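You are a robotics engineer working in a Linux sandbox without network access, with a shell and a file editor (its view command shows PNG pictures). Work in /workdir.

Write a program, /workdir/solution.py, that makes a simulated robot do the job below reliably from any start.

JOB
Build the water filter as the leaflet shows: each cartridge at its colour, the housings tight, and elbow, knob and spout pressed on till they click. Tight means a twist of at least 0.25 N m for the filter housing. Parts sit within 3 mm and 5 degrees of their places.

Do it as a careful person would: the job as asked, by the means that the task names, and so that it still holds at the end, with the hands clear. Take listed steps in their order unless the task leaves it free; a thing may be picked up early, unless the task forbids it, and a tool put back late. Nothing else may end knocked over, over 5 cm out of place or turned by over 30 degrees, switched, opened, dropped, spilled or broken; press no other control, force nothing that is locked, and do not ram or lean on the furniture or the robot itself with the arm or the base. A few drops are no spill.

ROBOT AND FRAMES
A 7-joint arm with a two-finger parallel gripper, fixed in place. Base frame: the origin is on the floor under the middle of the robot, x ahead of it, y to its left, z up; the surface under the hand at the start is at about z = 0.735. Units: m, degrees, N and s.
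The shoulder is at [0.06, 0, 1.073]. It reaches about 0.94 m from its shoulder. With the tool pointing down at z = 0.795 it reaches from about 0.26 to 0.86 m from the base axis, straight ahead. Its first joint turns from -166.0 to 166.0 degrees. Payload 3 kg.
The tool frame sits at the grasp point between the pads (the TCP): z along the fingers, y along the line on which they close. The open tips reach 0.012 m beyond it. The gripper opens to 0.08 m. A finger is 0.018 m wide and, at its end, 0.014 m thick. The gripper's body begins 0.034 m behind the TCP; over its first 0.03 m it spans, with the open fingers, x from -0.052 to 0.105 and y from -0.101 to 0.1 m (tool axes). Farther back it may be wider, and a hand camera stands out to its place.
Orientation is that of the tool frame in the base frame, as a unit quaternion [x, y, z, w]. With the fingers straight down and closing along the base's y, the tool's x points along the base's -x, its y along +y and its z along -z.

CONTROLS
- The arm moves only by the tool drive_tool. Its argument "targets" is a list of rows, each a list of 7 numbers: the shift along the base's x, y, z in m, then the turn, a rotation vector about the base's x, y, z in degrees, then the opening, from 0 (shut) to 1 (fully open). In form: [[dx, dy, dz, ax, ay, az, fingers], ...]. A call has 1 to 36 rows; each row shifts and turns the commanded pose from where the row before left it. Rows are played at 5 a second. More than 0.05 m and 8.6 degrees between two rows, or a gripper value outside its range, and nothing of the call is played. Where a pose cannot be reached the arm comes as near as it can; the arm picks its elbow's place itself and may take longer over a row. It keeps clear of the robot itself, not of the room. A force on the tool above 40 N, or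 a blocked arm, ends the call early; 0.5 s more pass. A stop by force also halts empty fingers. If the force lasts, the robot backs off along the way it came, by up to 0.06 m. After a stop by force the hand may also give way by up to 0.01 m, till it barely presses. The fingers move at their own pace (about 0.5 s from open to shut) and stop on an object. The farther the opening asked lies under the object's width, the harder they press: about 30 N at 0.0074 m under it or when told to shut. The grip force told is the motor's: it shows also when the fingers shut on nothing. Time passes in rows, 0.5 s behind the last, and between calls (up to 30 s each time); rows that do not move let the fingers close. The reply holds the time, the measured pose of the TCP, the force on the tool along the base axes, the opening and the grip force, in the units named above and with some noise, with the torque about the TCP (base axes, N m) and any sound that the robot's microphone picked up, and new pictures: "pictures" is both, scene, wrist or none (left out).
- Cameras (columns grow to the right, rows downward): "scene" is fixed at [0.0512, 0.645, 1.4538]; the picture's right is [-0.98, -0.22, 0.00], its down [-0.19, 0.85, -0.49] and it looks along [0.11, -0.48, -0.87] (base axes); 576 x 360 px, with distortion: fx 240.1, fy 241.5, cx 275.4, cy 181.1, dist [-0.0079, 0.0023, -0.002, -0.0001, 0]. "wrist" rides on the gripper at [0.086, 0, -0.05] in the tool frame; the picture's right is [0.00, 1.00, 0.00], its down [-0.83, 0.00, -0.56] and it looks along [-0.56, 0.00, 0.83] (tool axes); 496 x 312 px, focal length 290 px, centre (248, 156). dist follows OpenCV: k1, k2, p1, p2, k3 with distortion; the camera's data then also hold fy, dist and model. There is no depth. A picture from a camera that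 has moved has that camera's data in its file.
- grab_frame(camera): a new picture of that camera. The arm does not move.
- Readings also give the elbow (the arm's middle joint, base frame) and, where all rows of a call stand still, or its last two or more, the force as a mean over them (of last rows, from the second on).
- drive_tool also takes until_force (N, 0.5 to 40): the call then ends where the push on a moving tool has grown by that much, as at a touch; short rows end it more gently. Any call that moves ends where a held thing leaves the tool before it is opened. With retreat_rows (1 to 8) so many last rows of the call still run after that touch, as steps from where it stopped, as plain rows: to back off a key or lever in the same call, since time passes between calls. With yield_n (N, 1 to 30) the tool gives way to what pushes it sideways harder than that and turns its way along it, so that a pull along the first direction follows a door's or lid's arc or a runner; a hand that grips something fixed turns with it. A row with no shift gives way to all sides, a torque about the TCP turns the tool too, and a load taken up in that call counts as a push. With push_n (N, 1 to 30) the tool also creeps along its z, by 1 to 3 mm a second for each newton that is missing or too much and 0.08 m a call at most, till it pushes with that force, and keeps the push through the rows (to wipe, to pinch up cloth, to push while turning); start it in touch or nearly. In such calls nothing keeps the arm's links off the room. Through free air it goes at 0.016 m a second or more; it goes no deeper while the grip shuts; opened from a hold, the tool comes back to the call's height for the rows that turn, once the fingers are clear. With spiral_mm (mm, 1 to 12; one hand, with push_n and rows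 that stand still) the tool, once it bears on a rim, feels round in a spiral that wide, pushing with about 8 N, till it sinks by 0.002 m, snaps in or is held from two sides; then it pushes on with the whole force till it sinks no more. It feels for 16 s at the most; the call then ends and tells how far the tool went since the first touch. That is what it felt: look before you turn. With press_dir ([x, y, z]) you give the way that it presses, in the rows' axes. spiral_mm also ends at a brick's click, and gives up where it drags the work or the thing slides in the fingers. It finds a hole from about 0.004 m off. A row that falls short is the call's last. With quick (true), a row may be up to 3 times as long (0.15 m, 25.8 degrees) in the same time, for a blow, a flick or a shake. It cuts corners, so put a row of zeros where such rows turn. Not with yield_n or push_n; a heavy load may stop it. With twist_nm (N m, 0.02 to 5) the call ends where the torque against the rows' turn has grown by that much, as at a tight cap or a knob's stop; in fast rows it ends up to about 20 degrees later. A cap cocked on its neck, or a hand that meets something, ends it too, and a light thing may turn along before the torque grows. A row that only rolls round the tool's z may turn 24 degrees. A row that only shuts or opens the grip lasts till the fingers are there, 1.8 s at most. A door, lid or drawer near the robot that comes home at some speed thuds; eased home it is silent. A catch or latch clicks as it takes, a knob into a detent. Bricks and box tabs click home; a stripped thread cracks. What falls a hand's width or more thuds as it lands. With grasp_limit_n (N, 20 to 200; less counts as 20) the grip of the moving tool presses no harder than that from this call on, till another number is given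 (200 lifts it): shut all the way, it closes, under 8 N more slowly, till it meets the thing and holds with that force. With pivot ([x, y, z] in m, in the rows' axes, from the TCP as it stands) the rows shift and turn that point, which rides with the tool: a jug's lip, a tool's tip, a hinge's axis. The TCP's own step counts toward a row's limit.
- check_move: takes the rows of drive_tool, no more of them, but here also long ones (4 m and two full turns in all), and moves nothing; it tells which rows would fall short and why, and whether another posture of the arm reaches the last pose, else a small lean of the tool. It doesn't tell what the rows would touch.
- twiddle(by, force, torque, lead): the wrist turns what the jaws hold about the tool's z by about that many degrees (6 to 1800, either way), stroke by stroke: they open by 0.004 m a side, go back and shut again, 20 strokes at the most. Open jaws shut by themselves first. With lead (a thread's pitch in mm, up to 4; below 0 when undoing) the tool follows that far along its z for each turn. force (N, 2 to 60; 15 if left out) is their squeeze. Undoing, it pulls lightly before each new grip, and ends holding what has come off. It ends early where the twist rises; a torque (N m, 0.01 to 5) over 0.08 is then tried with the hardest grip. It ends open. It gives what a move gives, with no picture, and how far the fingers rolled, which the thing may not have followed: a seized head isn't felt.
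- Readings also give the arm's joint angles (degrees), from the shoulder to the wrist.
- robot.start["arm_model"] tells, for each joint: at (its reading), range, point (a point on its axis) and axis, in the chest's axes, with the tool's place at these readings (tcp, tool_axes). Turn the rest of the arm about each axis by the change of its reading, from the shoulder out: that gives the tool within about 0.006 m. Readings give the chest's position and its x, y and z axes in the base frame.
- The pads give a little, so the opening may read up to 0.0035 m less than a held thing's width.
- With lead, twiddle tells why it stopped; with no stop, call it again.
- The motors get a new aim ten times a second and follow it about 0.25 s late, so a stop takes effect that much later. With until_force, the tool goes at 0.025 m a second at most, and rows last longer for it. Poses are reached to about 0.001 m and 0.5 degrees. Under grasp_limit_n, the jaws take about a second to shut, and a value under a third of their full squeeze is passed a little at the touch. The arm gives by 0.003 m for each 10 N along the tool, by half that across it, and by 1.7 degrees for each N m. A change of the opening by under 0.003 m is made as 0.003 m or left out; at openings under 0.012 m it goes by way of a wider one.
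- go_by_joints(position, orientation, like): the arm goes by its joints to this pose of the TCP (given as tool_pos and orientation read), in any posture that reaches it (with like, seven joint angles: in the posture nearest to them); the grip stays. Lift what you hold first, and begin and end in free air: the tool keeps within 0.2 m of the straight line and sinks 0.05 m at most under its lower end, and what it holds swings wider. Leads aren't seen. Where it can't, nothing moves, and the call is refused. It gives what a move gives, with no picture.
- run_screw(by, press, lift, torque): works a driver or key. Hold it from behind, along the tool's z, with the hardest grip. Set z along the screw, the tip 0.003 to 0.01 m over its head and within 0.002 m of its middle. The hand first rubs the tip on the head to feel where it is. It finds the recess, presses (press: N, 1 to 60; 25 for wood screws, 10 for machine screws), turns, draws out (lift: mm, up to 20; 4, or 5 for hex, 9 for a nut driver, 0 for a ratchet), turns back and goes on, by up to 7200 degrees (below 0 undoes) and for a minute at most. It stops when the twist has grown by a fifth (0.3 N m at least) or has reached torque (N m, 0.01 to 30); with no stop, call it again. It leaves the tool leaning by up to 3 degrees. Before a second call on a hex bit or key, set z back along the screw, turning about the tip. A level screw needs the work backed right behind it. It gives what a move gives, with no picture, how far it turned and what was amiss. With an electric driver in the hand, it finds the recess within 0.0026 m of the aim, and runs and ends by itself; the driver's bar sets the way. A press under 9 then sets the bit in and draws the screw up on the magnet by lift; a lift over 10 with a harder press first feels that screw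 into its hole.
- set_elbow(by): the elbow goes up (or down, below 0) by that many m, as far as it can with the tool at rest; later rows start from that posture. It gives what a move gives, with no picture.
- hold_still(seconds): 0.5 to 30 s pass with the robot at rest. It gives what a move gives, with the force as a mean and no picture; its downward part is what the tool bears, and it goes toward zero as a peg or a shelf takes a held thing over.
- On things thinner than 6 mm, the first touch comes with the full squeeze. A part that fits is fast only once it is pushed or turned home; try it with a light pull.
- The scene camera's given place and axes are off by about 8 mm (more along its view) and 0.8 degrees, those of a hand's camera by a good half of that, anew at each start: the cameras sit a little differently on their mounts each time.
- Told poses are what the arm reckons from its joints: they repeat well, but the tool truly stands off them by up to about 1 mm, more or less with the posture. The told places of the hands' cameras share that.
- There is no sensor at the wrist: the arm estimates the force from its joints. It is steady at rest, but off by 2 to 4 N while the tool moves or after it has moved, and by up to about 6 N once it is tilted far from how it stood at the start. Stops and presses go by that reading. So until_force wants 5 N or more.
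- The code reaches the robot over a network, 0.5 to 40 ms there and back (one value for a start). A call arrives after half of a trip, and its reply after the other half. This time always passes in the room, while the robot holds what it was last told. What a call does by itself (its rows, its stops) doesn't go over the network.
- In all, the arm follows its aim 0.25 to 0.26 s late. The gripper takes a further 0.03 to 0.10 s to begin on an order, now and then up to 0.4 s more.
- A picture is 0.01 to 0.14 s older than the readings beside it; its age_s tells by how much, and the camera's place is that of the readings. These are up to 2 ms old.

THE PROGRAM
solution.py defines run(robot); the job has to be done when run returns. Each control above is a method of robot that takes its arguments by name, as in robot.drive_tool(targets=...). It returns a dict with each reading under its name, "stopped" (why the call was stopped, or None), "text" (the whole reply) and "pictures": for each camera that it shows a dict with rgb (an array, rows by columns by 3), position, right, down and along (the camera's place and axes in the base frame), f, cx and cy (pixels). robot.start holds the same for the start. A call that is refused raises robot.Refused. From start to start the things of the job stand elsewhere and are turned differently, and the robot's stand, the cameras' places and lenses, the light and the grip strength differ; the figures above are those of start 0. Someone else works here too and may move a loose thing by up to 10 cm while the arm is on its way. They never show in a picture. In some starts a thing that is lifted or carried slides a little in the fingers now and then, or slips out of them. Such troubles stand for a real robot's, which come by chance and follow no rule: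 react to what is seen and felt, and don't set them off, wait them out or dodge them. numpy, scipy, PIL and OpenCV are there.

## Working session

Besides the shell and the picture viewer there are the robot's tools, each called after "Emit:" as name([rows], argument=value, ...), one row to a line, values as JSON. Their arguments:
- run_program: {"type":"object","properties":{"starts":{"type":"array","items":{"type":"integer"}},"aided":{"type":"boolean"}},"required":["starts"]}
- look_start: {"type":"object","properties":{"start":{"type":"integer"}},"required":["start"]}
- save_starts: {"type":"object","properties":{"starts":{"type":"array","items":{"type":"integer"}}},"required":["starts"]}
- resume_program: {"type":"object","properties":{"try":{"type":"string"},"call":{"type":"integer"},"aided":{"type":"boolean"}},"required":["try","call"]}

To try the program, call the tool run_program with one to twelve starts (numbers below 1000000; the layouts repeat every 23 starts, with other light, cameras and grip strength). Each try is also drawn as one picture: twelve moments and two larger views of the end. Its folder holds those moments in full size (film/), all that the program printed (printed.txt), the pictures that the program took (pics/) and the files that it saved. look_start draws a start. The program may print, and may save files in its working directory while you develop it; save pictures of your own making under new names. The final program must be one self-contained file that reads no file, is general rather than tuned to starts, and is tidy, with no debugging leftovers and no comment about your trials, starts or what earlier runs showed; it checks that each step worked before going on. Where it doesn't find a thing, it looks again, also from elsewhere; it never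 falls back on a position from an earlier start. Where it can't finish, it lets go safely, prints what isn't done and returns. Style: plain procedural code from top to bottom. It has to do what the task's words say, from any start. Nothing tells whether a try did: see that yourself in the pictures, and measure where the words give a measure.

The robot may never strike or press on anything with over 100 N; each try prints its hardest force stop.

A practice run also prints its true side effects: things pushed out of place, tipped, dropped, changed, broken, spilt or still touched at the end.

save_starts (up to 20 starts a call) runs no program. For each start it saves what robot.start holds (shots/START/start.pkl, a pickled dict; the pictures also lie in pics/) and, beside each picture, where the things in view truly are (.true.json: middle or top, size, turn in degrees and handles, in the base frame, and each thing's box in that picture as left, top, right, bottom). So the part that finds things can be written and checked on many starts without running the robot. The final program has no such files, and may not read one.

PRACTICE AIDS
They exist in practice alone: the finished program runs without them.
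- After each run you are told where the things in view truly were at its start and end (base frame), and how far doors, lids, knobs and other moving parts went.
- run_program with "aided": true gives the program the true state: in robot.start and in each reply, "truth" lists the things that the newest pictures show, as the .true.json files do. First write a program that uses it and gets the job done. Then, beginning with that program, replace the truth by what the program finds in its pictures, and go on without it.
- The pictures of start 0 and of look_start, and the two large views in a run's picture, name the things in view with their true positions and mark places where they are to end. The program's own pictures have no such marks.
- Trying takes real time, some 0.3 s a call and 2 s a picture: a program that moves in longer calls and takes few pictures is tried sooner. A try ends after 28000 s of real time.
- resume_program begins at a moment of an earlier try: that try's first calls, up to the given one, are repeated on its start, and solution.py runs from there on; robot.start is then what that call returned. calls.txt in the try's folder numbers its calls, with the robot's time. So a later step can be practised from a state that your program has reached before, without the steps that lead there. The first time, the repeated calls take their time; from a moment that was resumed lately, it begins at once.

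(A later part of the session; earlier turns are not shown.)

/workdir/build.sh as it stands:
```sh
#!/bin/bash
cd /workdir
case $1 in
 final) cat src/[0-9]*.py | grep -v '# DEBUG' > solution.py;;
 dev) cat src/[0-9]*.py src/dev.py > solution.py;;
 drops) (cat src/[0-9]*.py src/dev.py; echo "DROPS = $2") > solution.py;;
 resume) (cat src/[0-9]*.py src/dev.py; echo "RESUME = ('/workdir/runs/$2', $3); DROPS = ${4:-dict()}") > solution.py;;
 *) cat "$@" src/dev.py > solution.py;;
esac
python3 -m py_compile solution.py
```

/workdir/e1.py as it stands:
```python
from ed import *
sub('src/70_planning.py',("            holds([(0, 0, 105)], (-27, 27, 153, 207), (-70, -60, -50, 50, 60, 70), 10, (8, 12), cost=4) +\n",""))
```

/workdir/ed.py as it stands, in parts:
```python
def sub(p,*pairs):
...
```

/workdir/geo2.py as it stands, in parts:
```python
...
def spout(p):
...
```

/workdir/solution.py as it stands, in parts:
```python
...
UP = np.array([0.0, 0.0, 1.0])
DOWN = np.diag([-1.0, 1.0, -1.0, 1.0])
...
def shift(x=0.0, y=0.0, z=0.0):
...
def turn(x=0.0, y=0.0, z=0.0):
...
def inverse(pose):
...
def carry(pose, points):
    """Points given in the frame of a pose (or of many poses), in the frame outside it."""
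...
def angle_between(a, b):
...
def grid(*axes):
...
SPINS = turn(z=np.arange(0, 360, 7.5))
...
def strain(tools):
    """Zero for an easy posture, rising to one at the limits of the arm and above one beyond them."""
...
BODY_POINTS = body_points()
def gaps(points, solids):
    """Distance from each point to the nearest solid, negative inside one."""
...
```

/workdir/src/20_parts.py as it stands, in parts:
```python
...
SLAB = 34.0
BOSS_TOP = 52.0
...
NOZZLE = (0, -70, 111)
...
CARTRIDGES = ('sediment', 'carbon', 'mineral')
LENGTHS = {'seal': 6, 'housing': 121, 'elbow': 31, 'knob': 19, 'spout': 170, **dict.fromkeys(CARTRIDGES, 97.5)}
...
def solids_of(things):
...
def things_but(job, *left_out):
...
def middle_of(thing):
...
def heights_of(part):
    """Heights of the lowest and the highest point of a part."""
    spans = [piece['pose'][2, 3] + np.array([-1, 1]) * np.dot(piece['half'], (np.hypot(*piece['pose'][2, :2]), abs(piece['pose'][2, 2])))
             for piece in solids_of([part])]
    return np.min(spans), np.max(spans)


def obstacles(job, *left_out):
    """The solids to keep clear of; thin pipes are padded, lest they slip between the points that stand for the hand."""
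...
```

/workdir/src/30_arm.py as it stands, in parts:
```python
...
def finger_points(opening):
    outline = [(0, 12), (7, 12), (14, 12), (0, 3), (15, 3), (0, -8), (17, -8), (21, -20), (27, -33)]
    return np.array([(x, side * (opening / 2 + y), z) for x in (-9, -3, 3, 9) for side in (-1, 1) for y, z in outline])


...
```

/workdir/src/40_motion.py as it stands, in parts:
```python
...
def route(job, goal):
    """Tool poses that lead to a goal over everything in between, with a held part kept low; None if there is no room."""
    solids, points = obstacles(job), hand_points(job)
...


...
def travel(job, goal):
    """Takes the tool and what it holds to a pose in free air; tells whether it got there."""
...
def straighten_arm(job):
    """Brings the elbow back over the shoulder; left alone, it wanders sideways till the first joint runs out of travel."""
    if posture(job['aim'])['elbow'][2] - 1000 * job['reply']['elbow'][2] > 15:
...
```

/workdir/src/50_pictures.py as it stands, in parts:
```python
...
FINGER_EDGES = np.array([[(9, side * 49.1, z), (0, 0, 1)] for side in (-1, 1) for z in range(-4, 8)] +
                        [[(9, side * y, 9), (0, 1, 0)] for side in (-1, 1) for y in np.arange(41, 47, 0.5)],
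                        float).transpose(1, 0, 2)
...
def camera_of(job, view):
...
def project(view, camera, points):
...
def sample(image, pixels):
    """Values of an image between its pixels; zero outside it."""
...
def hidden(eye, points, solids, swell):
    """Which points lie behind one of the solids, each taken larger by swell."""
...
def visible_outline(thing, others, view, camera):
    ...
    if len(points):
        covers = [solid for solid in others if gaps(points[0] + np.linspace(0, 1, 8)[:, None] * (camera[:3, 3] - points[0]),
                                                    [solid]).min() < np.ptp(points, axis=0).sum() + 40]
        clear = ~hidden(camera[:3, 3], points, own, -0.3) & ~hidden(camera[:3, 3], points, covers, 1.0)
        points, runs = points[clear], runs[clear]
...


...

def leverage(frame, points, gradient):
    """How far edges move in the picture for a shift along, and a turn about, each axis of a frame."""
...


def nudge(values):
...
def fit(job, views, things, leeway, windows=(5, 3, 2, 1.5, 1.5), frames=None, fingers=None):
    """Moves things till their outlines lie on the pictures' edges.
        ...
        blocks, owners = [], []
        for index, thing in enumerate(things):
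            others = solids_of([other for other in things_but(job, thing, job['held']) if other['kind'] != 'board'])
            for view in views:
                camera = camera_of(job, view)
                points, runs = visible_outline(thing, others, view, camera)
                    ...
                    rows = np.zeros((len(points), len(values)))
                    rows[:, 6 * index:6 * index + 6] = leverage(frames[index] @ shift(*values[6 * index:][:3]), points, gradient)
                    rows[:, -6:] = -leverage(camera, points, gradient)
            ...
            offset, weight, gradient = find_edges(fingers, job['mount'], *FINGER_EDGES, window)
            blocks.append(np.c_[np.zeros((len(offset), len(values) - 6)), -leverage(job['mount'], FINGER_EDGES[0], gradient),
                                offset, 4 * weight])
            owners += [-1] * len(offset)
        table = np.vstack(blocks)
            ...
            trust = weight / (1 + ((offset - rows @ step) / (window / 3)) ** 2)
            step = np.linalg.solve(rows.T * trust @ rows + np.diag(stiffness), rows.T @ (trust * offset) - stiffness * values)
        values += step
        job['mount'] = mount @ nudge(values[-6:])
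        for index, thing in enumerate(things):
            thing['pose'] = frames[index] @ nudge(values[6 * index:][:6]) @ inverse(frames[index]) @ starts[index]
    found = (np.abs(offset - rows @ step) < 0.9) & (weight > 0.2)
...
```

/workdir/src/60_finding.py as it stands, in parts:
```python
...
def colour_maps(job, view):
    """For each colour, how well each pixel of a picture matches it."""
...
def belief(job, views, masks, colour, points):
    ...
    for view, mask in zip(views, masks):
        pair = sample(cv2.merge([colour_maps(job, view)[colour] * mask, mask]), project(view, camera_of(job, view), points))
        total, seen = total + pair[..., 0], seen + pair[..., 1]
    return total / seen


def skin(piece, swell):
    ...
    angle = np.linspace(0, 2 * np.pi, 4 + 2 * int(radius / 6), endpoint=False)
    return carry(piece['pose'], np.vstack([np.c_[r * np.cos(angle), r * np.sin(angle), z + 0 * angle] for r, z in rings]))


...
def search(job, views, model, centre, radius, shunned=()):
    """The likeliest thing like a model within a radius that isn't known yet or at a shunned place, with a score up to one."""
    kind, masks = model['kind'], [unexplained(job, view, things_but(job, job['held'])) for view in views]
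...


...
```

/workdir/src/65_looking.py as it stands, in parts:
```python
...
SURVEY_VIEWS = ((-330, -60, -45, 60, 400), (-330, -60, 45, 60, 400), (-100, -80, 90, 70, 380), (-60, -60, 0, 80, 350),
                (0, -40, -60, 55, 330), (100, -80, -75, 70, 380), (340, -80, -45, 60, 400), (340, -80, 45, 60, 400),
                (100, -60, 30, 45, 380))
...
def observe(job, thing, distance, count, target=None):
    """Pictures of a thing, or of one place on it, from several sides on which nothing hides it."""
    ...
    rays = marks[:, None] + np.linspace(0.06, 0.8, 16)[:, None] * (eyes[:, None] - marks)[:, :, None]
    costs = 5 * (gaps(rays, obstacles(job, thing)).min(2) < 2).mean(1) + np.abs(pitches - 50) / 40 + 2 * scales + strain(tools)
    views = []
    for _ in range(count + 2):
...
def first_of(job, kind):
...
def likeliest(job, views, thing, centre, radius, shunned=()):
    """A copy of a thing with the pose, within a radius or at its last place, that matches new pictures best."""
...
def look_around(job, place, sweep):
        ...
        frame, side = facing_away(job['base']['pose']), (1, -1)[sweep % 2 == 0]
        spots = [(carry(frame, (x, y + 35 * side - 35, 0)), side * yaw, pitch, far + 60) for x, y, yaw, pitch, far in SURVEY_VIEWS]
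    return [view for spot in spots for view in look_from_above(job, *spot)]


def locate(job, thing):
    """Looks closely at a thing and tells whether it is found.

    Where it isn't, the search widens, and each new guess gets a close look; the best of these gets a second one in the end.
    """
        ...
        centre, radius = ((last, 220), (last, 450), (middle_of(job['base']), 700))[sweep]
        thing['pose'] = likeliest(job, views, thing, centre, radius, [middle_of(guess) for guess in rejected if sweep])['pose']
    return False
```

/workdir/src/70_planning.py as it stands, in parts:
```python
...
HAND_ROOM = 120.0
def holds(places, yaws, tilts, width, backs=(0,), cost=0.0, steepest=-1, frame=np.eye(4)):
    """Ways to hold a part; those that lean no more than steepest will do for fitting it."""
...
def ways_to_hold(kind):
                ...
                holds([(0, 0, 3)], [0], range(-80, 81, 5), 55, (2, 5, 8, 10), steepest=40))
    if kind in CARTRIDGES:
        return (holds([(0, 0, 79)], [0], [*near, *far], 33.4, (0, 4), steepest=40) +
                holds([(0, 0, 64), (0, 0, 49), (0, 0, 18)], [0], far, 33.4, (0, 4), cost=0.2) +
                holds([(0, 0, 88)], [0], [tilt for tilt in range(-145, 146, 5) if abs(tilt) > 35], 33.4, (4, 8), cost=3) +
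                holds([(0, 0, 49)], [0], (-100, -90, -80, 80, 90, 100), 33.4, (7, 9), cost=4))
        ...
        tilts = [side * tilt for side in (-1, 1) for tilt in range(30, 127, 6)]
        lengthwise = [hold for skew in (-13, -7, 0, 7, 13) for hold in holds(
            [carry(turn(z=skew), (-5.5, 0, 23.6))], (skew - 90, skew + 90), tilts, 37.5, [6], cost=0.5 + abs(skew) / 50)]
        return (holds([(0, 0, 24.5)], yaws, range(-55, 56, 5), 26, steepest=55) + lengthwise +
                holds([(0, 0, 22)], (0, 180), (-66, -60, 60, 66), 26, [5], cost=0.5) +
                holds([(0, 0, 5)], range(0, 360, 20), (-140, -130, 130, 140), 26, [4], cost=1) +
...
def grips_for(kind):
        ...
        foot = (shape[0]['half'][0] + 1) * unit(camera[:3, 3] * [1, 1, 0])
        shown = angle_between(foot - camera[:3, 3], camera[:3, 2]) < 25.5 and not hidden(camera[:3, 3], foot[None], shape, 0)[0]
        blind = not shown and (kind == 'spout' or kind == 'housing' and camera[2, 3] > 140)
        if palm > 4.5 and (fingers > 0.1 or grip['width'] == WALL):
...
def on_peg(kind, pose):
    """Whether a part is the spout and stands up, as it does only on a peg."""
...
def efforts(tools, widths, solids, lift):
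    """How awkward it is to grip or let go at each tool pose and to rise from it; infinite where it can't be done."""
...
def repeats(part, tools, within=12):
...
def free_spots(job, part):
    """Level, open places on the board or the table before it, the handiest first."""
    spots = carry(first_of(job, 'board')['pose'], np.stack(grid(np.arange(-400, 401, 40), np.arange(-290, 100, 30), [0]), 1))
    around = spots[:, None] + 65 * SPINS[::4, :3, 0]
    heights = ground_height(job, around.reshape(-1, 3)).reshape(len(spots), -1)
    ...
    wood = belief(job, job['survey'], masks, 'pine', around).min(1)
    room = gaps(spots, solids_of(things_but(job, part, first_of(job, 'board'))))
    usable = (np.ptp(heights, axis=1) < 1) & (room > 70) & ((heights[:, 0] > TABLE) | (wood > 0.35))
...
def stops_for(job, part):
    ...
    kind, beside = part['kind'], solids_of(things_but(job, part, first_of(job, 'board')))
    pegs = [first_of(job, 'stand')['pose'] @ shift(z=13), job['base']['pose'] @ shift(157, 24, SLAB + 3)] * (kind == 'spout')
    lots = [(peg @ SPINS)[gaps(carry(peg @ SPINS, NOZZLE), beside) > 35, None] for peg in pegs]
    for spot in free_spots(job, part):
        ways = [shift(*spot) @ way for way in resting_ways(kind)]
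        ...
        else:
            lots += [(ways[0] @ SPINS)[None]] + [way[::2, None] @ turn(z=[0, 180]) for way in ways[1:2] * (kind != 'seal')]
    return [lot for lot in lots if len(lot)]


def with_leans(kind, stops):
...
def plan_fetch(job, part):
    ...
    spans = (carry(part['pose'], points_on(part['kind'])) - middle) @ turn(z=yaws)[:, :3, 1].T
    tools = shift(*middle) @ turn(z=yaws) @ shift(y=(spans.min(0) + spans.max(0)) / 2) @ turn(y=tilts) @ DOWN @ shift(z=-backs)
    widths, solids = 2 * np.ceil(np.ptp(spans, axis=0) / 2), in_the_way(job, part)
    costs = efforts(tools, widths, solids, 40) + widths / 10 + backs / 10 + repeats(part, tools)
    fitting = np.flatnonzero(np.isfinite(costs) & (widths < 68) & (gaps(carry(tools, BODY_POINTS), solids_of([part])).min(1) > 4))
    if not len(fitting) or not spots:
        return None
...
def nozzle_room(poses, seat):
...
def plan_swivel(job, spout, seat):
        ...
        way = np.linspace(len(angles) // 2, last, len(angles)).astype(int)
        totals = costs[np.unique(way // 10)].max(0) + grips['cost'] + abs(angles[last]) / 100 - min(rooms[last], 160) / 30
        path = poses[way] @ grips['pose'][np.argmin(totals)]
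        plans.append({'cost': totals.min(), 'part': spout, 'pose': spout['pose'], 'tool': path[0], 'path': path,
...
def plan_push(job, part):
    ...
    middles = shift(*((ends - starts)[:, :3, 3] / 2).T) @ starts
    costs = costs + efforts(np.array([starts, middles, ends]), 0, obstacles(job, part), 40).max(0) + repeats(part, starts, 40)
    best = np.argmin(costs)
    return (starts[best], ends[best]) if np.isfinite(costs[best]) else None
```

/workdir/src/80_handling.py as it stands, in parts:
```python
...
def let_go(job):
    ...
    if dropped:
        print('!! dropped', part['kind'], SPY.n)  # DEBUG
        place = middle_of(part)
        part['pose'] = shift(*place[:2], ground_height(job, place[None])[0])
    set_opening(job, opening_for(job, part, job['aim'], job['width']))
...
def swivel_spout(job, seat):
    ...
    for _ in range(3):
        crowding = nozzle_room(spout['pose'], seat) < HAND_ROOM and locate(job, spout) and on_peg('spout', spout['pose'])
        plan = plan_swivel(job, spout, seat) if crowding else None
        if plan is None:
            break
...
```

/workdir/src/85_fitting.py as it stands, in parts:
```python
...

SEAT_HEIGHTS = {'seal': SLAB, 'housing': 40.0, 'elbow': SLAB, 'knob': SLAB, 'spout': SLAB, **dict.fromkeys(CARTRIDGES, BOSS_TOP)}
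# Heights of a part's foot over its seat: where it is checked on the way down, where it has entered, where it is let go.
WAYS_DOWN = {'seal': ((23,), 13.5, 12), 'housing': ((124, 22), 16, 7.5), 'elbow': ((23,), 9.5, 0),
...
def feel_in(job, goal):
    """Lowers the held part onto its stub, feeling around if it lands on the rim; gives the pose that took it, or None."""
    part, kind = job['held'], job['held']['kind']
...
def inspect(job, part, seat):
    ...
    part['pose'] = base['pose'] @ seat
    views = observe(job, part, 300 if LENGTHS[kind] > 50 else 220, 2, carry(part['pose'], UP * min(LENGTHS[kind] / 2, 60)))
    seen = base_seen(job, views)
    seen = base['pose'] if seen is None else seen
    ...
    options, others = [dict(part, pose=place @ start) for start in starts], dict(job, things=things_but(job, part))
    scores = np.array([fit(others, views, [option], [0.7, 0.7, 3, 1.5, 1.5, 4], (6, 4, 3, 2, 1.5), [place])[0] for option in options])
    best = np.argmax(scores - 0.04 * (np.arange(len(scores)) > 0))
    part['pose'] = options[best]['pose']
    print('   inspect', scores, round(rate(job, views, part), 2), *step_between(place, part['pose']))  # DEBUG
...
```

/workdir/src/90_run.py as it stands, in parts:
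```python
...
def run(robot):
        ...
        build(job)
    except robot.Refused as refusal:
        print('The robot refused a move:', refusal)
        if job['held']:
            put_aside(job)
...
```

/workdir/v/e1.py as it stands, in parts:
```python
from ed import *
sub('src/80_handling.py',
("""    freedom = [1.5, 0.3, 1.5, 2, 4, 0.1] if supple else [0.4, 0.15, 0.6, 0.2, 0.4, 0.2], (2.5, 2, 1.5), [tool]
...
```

```bash
cd /workdir && cat > e2.py <<'EOF'
from ed import sub
sub('src/20_parts.py',
("""    spans = [piece['pose'][2, 3] + np.array([-1, 1]) * np.dot(piece['half'], (np.hypot(*piece['pose'][2, :2]), abs(piece['pose'][2, 2])))
             for piece in solids_of([part])]
    return np.min(spans), np.max(spans)
""", """    heights = []
    for piece in solids_of([part]):
        x, y, z, middle = piece['pose'][2]
        reach = np.dot(piece['half'], (np.hypot(x, y), abs(z)))
        heights += [middle - reach, middle + reach]
    return min(heights), max(heights)
"""))
sub('src/40_motion.py',
("Tool poses that lead to a goal over everything in between, with a held part kept low; None if there is no room.",
 "Tool poses that lead to a goal over everything in between, with a held part kept low; or None."),
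("Brings the elbow back over the shoulder; left alone, it wanders sideways till the first joint runs out of travel.",
 "Brings the elbow back over the shoulder; left alone, it wanders sideways till a joint runs out of travel."))
sub('src/50_pictures.py',
("""        covers = [solid for solid in others if gaps(points[0] + np.linspace(0, 1, 8)[:, None] * (camera[:3, 3] - points[0]),
                                                    [solid]).min() < np.ptp(points, axis=0).sum() + 40]
""", """        sight = np.linspace(points[0], camera[:3, 3], 8)
        covers = [solid for solid in others if gaps(sight, [solid]).min() < np.ptp(points, axis=0).sum() + 40]
"""),
("""            others = solids_of([other for other in things_but(job, thing, job['held']) if other['kind'] != 'board'])
""", """            others = solids_of([other for other in things_but(job, thing, job['held']) if other['kind'] != 'board'])
            frame = frames[index] @ shift(*values[6 * index:6 * index + 3])
"""),
("leverage(frames[index] @ shift(*values[6 * index:][:3]), points, gradient)", "leverage(frame, points, gradient)"),
("""            blocks.append(np.c_[np.zeros((len(offset), len(values) - 6)), -leverage(job['mount'], FINGER_EDGES[0], gradient),
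                                offset, 4 * weight])
""", """            rows = np.zeros((len(offset), len(values)))
            rows[:, -6:] = -leverage(job['mount'], FINGER_EDGES[0], gradient)
            blocks.append(np.c_[rows, offset, 4 * weight])
"""),
("""            step = np.linalg.solve(rows.T * trust @ rows + np.diag(stiffness), rows.T @ (trust * offset) - stiffness * values)
""", """            pull = rows.T @ (trust * offset) - stiffness * values
            step = np.linalg.solve(rows.T * trust @ rows + np.diag(stiffness), pull)
"""),
("nudge(values[6 * index:][:6])", "nudge(values[6 * index:6 * index + 6])"))
sub('src/60_finding.py',
("""        pair = sample(cv2.merge([colour_maps(job, view)[colour] * mask, mask]), project(view, camera_of(job, view), points))
""", """        pixels = project(view, camera_of(job, view), points)
        pair = sample(cv2.merge([colour_maps(job, view)[colour] * mask, mask]), pixels)
"""),
("""    return carry(piece['pose'], np.vstack([np.c_[r * np.cos(angle), r * np.sin(angle), z + 0 * angle] for r, z in rings]))
""", """    points = np.vstack([np.c_[r * np.cos(angle), r * np.sin(angle), z + 0 * angle] for r, z in rings])
    return carry(piece['pose'], points)
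"""),
("The likeliest thing like a model within a radius that isn't known yet or at a shunned place, with a score up to one.",
 "The likeliest new thing like a model within a radius, away from the shunned places, with a score up to one."))
sub('src/65_looking.py',
("""    costs = 5 * (gaps(rays, obstacles(job, thing)).min(2) < 2).mean(1) + np.abs(pitches - 50) / 40 + 2 * scales + strain(tools)
""", """    covered = (gaps(rays, obstacles(job, thing)).min(2) < 2).mean(1)
    costs = 5 * covered + np.abs(pitches - 50) / 40 + 2 * scales + strain(tools)
"""),
("""        spots = [(carry(frame, (x, y + 35 * side - 35, 0)), side * yaw, pitch, far + 60) for x, y, yaw, pitch, far in SURVEY_VIEWS]
""", """        spots = [(carry(frame, (x, y + 35 * side - 35, 0)), side * yaw, pitch, far + 60)
                 for x, y, yaw, pitch, far in SURVEY_VIEWS]
"""),
("Where it isn't, the search widens, and each new guess gets a close look; the best of these gets a second one in the end.",
 "Where it isn't, the search widens and each new guess gets a close look; in the end the best gets a second one."),
("""        thing['pose'] = likeliest(job, views, thing, centre, radius, [middle_of(guess) for guess in rejected if sweep])['pose']
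""", """        shunned = [middle_of(guess) for guess in rejected if sweep]
        thing['pose'] = likeliest(job, views, thing, centre, radius, shunned)['pose']
"""))
sub('src/70_planning.py',
("""    if kind in CARTRIDGES:
        return (holds([(0, 0, 79)]""", """    if kind in CARTRIDGES:
        steep = [tilt for tilt in range(-145, 146, 5) if abs(tilt) > 35]
        return (holds([(0, 0, 79)]"""),
("[0], [tilt for tilt in range(-145, 146, 5) if abs(tilt) > 35], 33.4", "[0], steep, 33.4"),
("""        lengthwise = [hold for skew in (-13, -7, 0, 7, 13) for hold in holds(
            [carry(turn(z=skew), (-5.5, 0, 23.6))], (skew - 90, skew + 90), tilts, 37.5, [6], cost=0.5 + abs(skew) / 50)]
""", """        lengthwise = [hold for skew in (-13, -7, 0, 7, 13)
                      for hold in holds([carry(turn(z=skew), (-5.5, 0, 23.6))], (skew - 90, skew + 90), tilts, 37.5,
                                        [6], cost=0.5 + abs(skew) / 50)]
"""),
("""        shown = angle_between(foot - camera[:3, 3], camera[:3, 2]) < 25.5 and not hidden(camera[:3, 3], foot[None], shape, 0)[0]
""", """        in_picture = angle_between(foot - camera[:3, 3], camera[:3, 2]) < 25.5
        shown = in_picture and not hidden(camera[:3, 3], foot[None], shape, 0)[0]
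"""),
("""    spots = carry(first_of(job, 'board')['pose'], np.stack(grid(np.arange(-400, 401, 40), np.arange(-290, 100, 30), [0]), 1))
""", """    board = first_of(job, 'board')
    spots = carry(board['pose'], np.stack(grid(np.arange(-400, 401, 40), np.arange(-290, 100, 30), [0]), 1))
"""),
("room = gaps(spots, solids_of(things_but(job, part, first_of(job, 'board'))))", "room = gaps(spots, solids_of(things_but(job, part, board)))"),
("""    pegs = [first_of(job, 'stand')['pose'] @ shift(z=13), job['base']['pose'] @ shift(157, 24, SLAB + 3)] * (kind == 'spout')
    lots = [(peg @ SPINS)[gaps(carry(peg @ SPINS, NOZZLE), beside) > 35, None] for peg in pegs]
""", """    pegs = first_of(job, 'stand')['pose'] @ shift(z=13), job['base']['pose'] @ shift(157, 24, SLAB + 3)
    lots = [(peg @ SPINS)[gaps(carry(peg @ SPINS, NOZZLE), beside) > 35, None] for peg in pegs if kind == 'spout']
"""),
("""            lots += [(ways[0] @ SPINS)[None]] + [way[::2, None] @ turn(z=[0, 180]) for way in ways[1:2] * (kind != 'seal')]
""", """            lots += [(ways[0] @ SPINS)[None]]
            if kind != 'seal':
                lots += [ways[1][::2, None] @ turn(z=[0, 180])]
"""),
("""    tools = shift(*middle) @ turn(z=yaws) @ shift(y=(spans.min(0) + spans.max(0)) / 2) @ turn(y=tilts) @ DOWN @ shift(z=-backs)
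""", """    centred = shift(*middle) @ turn(z=yaws) @ shift(y=(spans.min(0) + spans.max(0)) / 2)
    tools = centred @ turn(y=tilts) @ DOWN @ shift(z=-backs)
"""),
("""    fitting = np.flatnonzero(np.isfinite(costs) & (widths < 68) & (gaps(carry(tools, BODY_POINTS), solids_of([part])).min(1) > 4))
""", """    palm = gaps(carry(tools, BODY_POINTS), solids_of([part])).min(1)
    fitting = np.flatnonzero(np.isfinite(costs) & (widths < 68) & (palm > 4))
"""),
("""        totals = costs[np.unique(way // 10)].max(0) + grips['cost'] + abs(angles[last]) / 100 - min(rooms[last], 160) / 30
""", """        gain = min(rooms[last], 160) / 30 - abs(angles[last]) / 100
        totals = costs[np.unique(way // 10)].max(0) + grips['cost'] - gain
"""),
("""    costs = costs + efforts(np.array([starts, middles, ends]), 0, obstacles(job, part), 40).max(0) + repeats(part, starts, 40)
""", """    effort = efforts(np.array([starts, middles, ends]), 0, obstacles(job, part), 40).max(0)
    costs = costs + effort + repeats(part, starts, 40)
"""))
sub('src/80_handling.py',
("""        crowding = nozzle_room(spout['pose'], seat) < HAND_ROOM and locate(job, spout) and on_peg('spout', spout['pose'])
        plan = plan_swivel(job, spout, seat) if crowding else None
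""", """        crowding = nozzle_room(spout['pose'], seat) < HAND_ROOM and locate(job, spout)
        plan = plan_swivel(job, spout, seat) if crowding and on_peg('spout', spout['pose']) else None
"""))
sub('src/85_fitting.py',
("""'spout': SLAB, **dict.fromkeys(CARTRIDGES, BOSS_TOP)}""", """'spout': SLAB,
                **dict.fromkeys(CARTRIDGES, BOSS_TOP)}"""),
("Lowers the held part onto its stub, feeling around if it lands on the rim; gives the pose that took it, or None.",
 "Lowers the held part onto its stub, feeling round if it lands on the rim; gives the pose it took, or None."),
("""    views = observe(job, part, 300 if LENGTHS[kind] > 50 else 220, 2, carry(part['pose'], UP * min(LENGTHS[kind] / 2, 60)))
""", """    target = carry(part['pose'], UP * min(LENGTHS[kind] / 2, 60))
    views = observe(job, part, 300 if LENGTHS[kind] > 50 else 220, 2, target)
"""),
("""    scores = np.array([fit(others, views, [option], [0.7, 0.7, 3, 1.5, 1.5, 4], (6, 4, 3, 2, 1.5), [place])[0] for option in options])
""", """    scores = np.array([fit(others, views, [option], [0.7, 0.7, 3, 1.5, 1.5, 4], (6, 4, 3, 2, 1.5), [place])[0]
                       for option in options])
"""))
sub('src/90_run.py',
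("""    except robot.Refused as refusal:
        print('The robot refused a move:', refusal)
""", """    except (robot.Refused, ValueError) as trouble:
        print('Stopped early:', trouble)
"""))
EOF
PYTHONPATH=. python3 e2.py && ./build.sh final && awk 'length>120{print FILENAME": "FNR": "length": "$0}' solution.py; cat > lint.py <<'EOF'
import ast,sys,re,builtins
src=open('solution.py').read(); tree=ast.parse(src)
top={}
for n in tree.body:
    if isinstance(n,ast.FunctionDef): top[n.name]=n.lineno
    elif isinstance(n,ast.Assign):
        for t in n.targets:
            for m in ast.walk(t):
                if isinstance(m,ast.Name): top[m.id]=n.lineno
    elif isinstance(n,(ast.Import,ast.ImportFrom)):
        for a in n.names: top[(a.asname or a.name)]=n.lineno
loads={n.id for n in ast.walk(tree) if isinstance(n,ast.Name) and isinstance(n.ctx,ast.Load)}
print('unused top', [k for k in top if k not in loads])
for f in tree.body:
    if isinstance(f,ast.FunctionDef):
        st={n.id for n in ast.walk(f) if isinstance(n,ast.Name) and isinstance(n.ctx,ast.Store)}|{a.arg for a in ast.walk(f) if isinstance(a,ast.arg)}|{g.name for g in ast.walk(f) if isinstance(g,ast.FunctionDef) and g is not f}
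        ld={n.id for n in ast.walk(f) if isinstance(n,ast.Name) and isinstance(n.ctx,ast.Load)}
        un=st-ld-{'_'}; und=ld-st-set(top)-set(dir(builtins)); sh=st&set(top)
        if un or und or sh: print(f.name,'unused',un,'undefined',und,'shadows',sh)
print([ (i+1) for i,(a,b,c) in enumerate(zip(*[src.split('\n')[k:] for k in range(3)])) if a==b==c==''])
EOF
python3 lint.py; grep -n -B3 -A2 '^# -----' solution.py | head -120
```

```text
solution.py: 666: 123:             thing['pose'] = frames[index] @ nudge(values[6 * index:6 * index + 6]) @ inverse(frames[index]) @ starts[index]
unused top ['run']
finger_points unused set() undefined set() shadows {'outline'}
run unused set() undefined {'trouble'} shadows set()
[]
11-from scipy.ndimage import maximum_filter1d
12-from scipy.spatial.transform import Rotation
13-
14:# ---------------------------------------------------------------------------- poses
15-
16-UP = np.array([0.0, 0.0, 1.0])
--
77-
78-SPINS = turn(z=np.arange(0, 360, 7.5))
79-
80:# ---------------------------------------------------------------------------- the things
81-
82-TABLE = 735.0
--
180-    return [TABLE_TOP] + [dict(solid, half=np.add(solid['half'], solid.get('padding', 0))) for solid in solids]
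181-
182-
183:# ---------------------------------------------------------------------------- the arm
184-
185-SHOULDER = np.array([60.0, 0.0, 1073.0])
--
300-    return np.minimum(hand, gaps(links, solids).min(1) - 75)
301-
302-
303:# ---------------------------------------------------------------------------- moving
304-
305-
--
466-                like=[bearing, -20, 0, 128, 0, 72, 0])
467-            job['aim'] = tool_pose(job)
468-
469:# ---------------------------------------------------------------------------- pictures
470-
471-
--
668-    return [found[np.array(owners) == index].sum() / max(owners.count(index), 20) for index in range(len(things))]
669-
670-
671:# ---------------------------------------------------------------------------- finding things
672-
673-
--
980-    return dict(thing, score=edges * merit(thing['pose'][None])[0])
981-
982-
983:# ---------------------------------------------------------------------------- looking
984-
985-GOOD_SCORE = 0.27
--
1182-        thing['pose'] = likeliest(job, views, thing, centre, radius, shunned)['pose']
1183-    return False
1184-
1185:# ---------------------------------------------------------------------------- planning
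1186-
1187-KEYED = ('elbow', 'spout')
--
1466-    return (starts[best], ends[best]) if np.isfinite(costs[best]) else None
1467-
1468-
1469:# ---------------------------------------------------------------------------- handling parts
1470-
1471-TOUCH = 7.0
--
1646-    return strain(tool) < 1.1 and clearance(tool[None], obstacles(job), points)[0] > -1
1647-
1648-
1649:# ---------------------------------------------------------------------------- fitting parts to the base
1650-
1651-SEAT_HEIGHTS = {'seal': SLAB, 'housing': 40.0, 'elbow': SLAB, 'knob': SLAB, 'spout': SLAB,
--
1889-    job['things'] = things_but(job, part)
1890-
1891-
1892:# ---------------------------------------------------------------------------- the job
1893-
1894-STEPS = ([('seal', x, 0) for x in BOSSES], [(kind, x, 0) for kind, x in zip(CARTRIDGES, BOSSES)],
```

```bash
cd /workdir && cat > e2.py <<'EOF'
from ed import sub
sub('src/50_pictures.py',
("""        for index, thing in enumerate(things):
            thing['pose'] = frames[index] @ nudge(values[6 * index:6 * index + 6]) @ inverse(frames[index]) @ starts[index]
""", """        for thing, frame, start, change in zip(things, frames, starts, values.reshape(-1, 6)):
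            thing['pose'] = frame @ nudge(change) @ inverse(frame) @ start
"""),
("""# ---------------------------------------------------------------------------- pictures


""", """
# ---------------------------------------------------------------------------- pictures

"""))
sub('src/30_arm.py',
("    outline = [(0, 12), (7, 12)", "    profile = [(0, 12), (7, 12)"),
("for side in (-1, 1) for y, z in outline])", "for side in (-1, 1) for y, z in profile])"))
sub('src/65_looking.py',
("""    return False

# -------""", """    return False


# -------""")) if "    return False\n\n# -----" in open('src/65_looking.py').read() else None
s=open('src/70_planning.py').read()
if s.startswith('\n# ---'): open('src/70_planning.py','w').write('\n'+s)
elif s.startswith('# ---'): open('src/70_planning.py','w').write('\n'+s)
sub('src/80_handling.py',
("""        print('!! dropped', part['kind'], SPY.n)  # DEBUG
""", """        print('!! dropped', part['kind'], SPY.n)  # DEBUG
        print('Slipped out of the fingers:', part['kind'])
"""))
sub('src/90_run.py',
("""        print('Stopped early:', trouble)
""", """        print('CRASH', _tb.format_exc())  # DEBUG
        print('Stopped early:', trouble)
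"""))
EOF
PYTHONPATH=. python3 e2.py && ./build.sh final && awk 'length>120{print FILENAME": "FNR": "length": "$0}' solution.py; python3 lint.py; grep -n -B3 -A2 '^# -----.*\(pictures\|planning\)' solution.py; grep -n 'print(' solution.py; ls runs | tail -3; df -h /workdir | tail -1; du -sh runs
```

```text
unused top ['run']
run unused set() undefined {'trouble'} shadows set()
[]
467-            job['aim'] = tool_pose(job)
468-
469-
470:# ---------------------------------------------------------------------------- pictures
471-
472-FINGER_EDGES = np.array([[(9, side * 49.1, z), (0, 0, 1)] for side in (-1, 1) for z in range(-4, 8)] +
--
1183-    return False
1184-
1185-
1186:# ---------------------------------------------------------------------------- planning
1187-
1188-KEYED = ('elbow', 'spout')
1505:        print('Slipped out of the fingers:', part['kind'])
1990:        print('Stopped early:', trouble)
1997:    print('Not done: ' + ', '.join(left) if left else 'The water filter is built.')
039_start73
039_start74
039_start75
/dev/vda        252G   17G   65G  21% /
15G	runs
```

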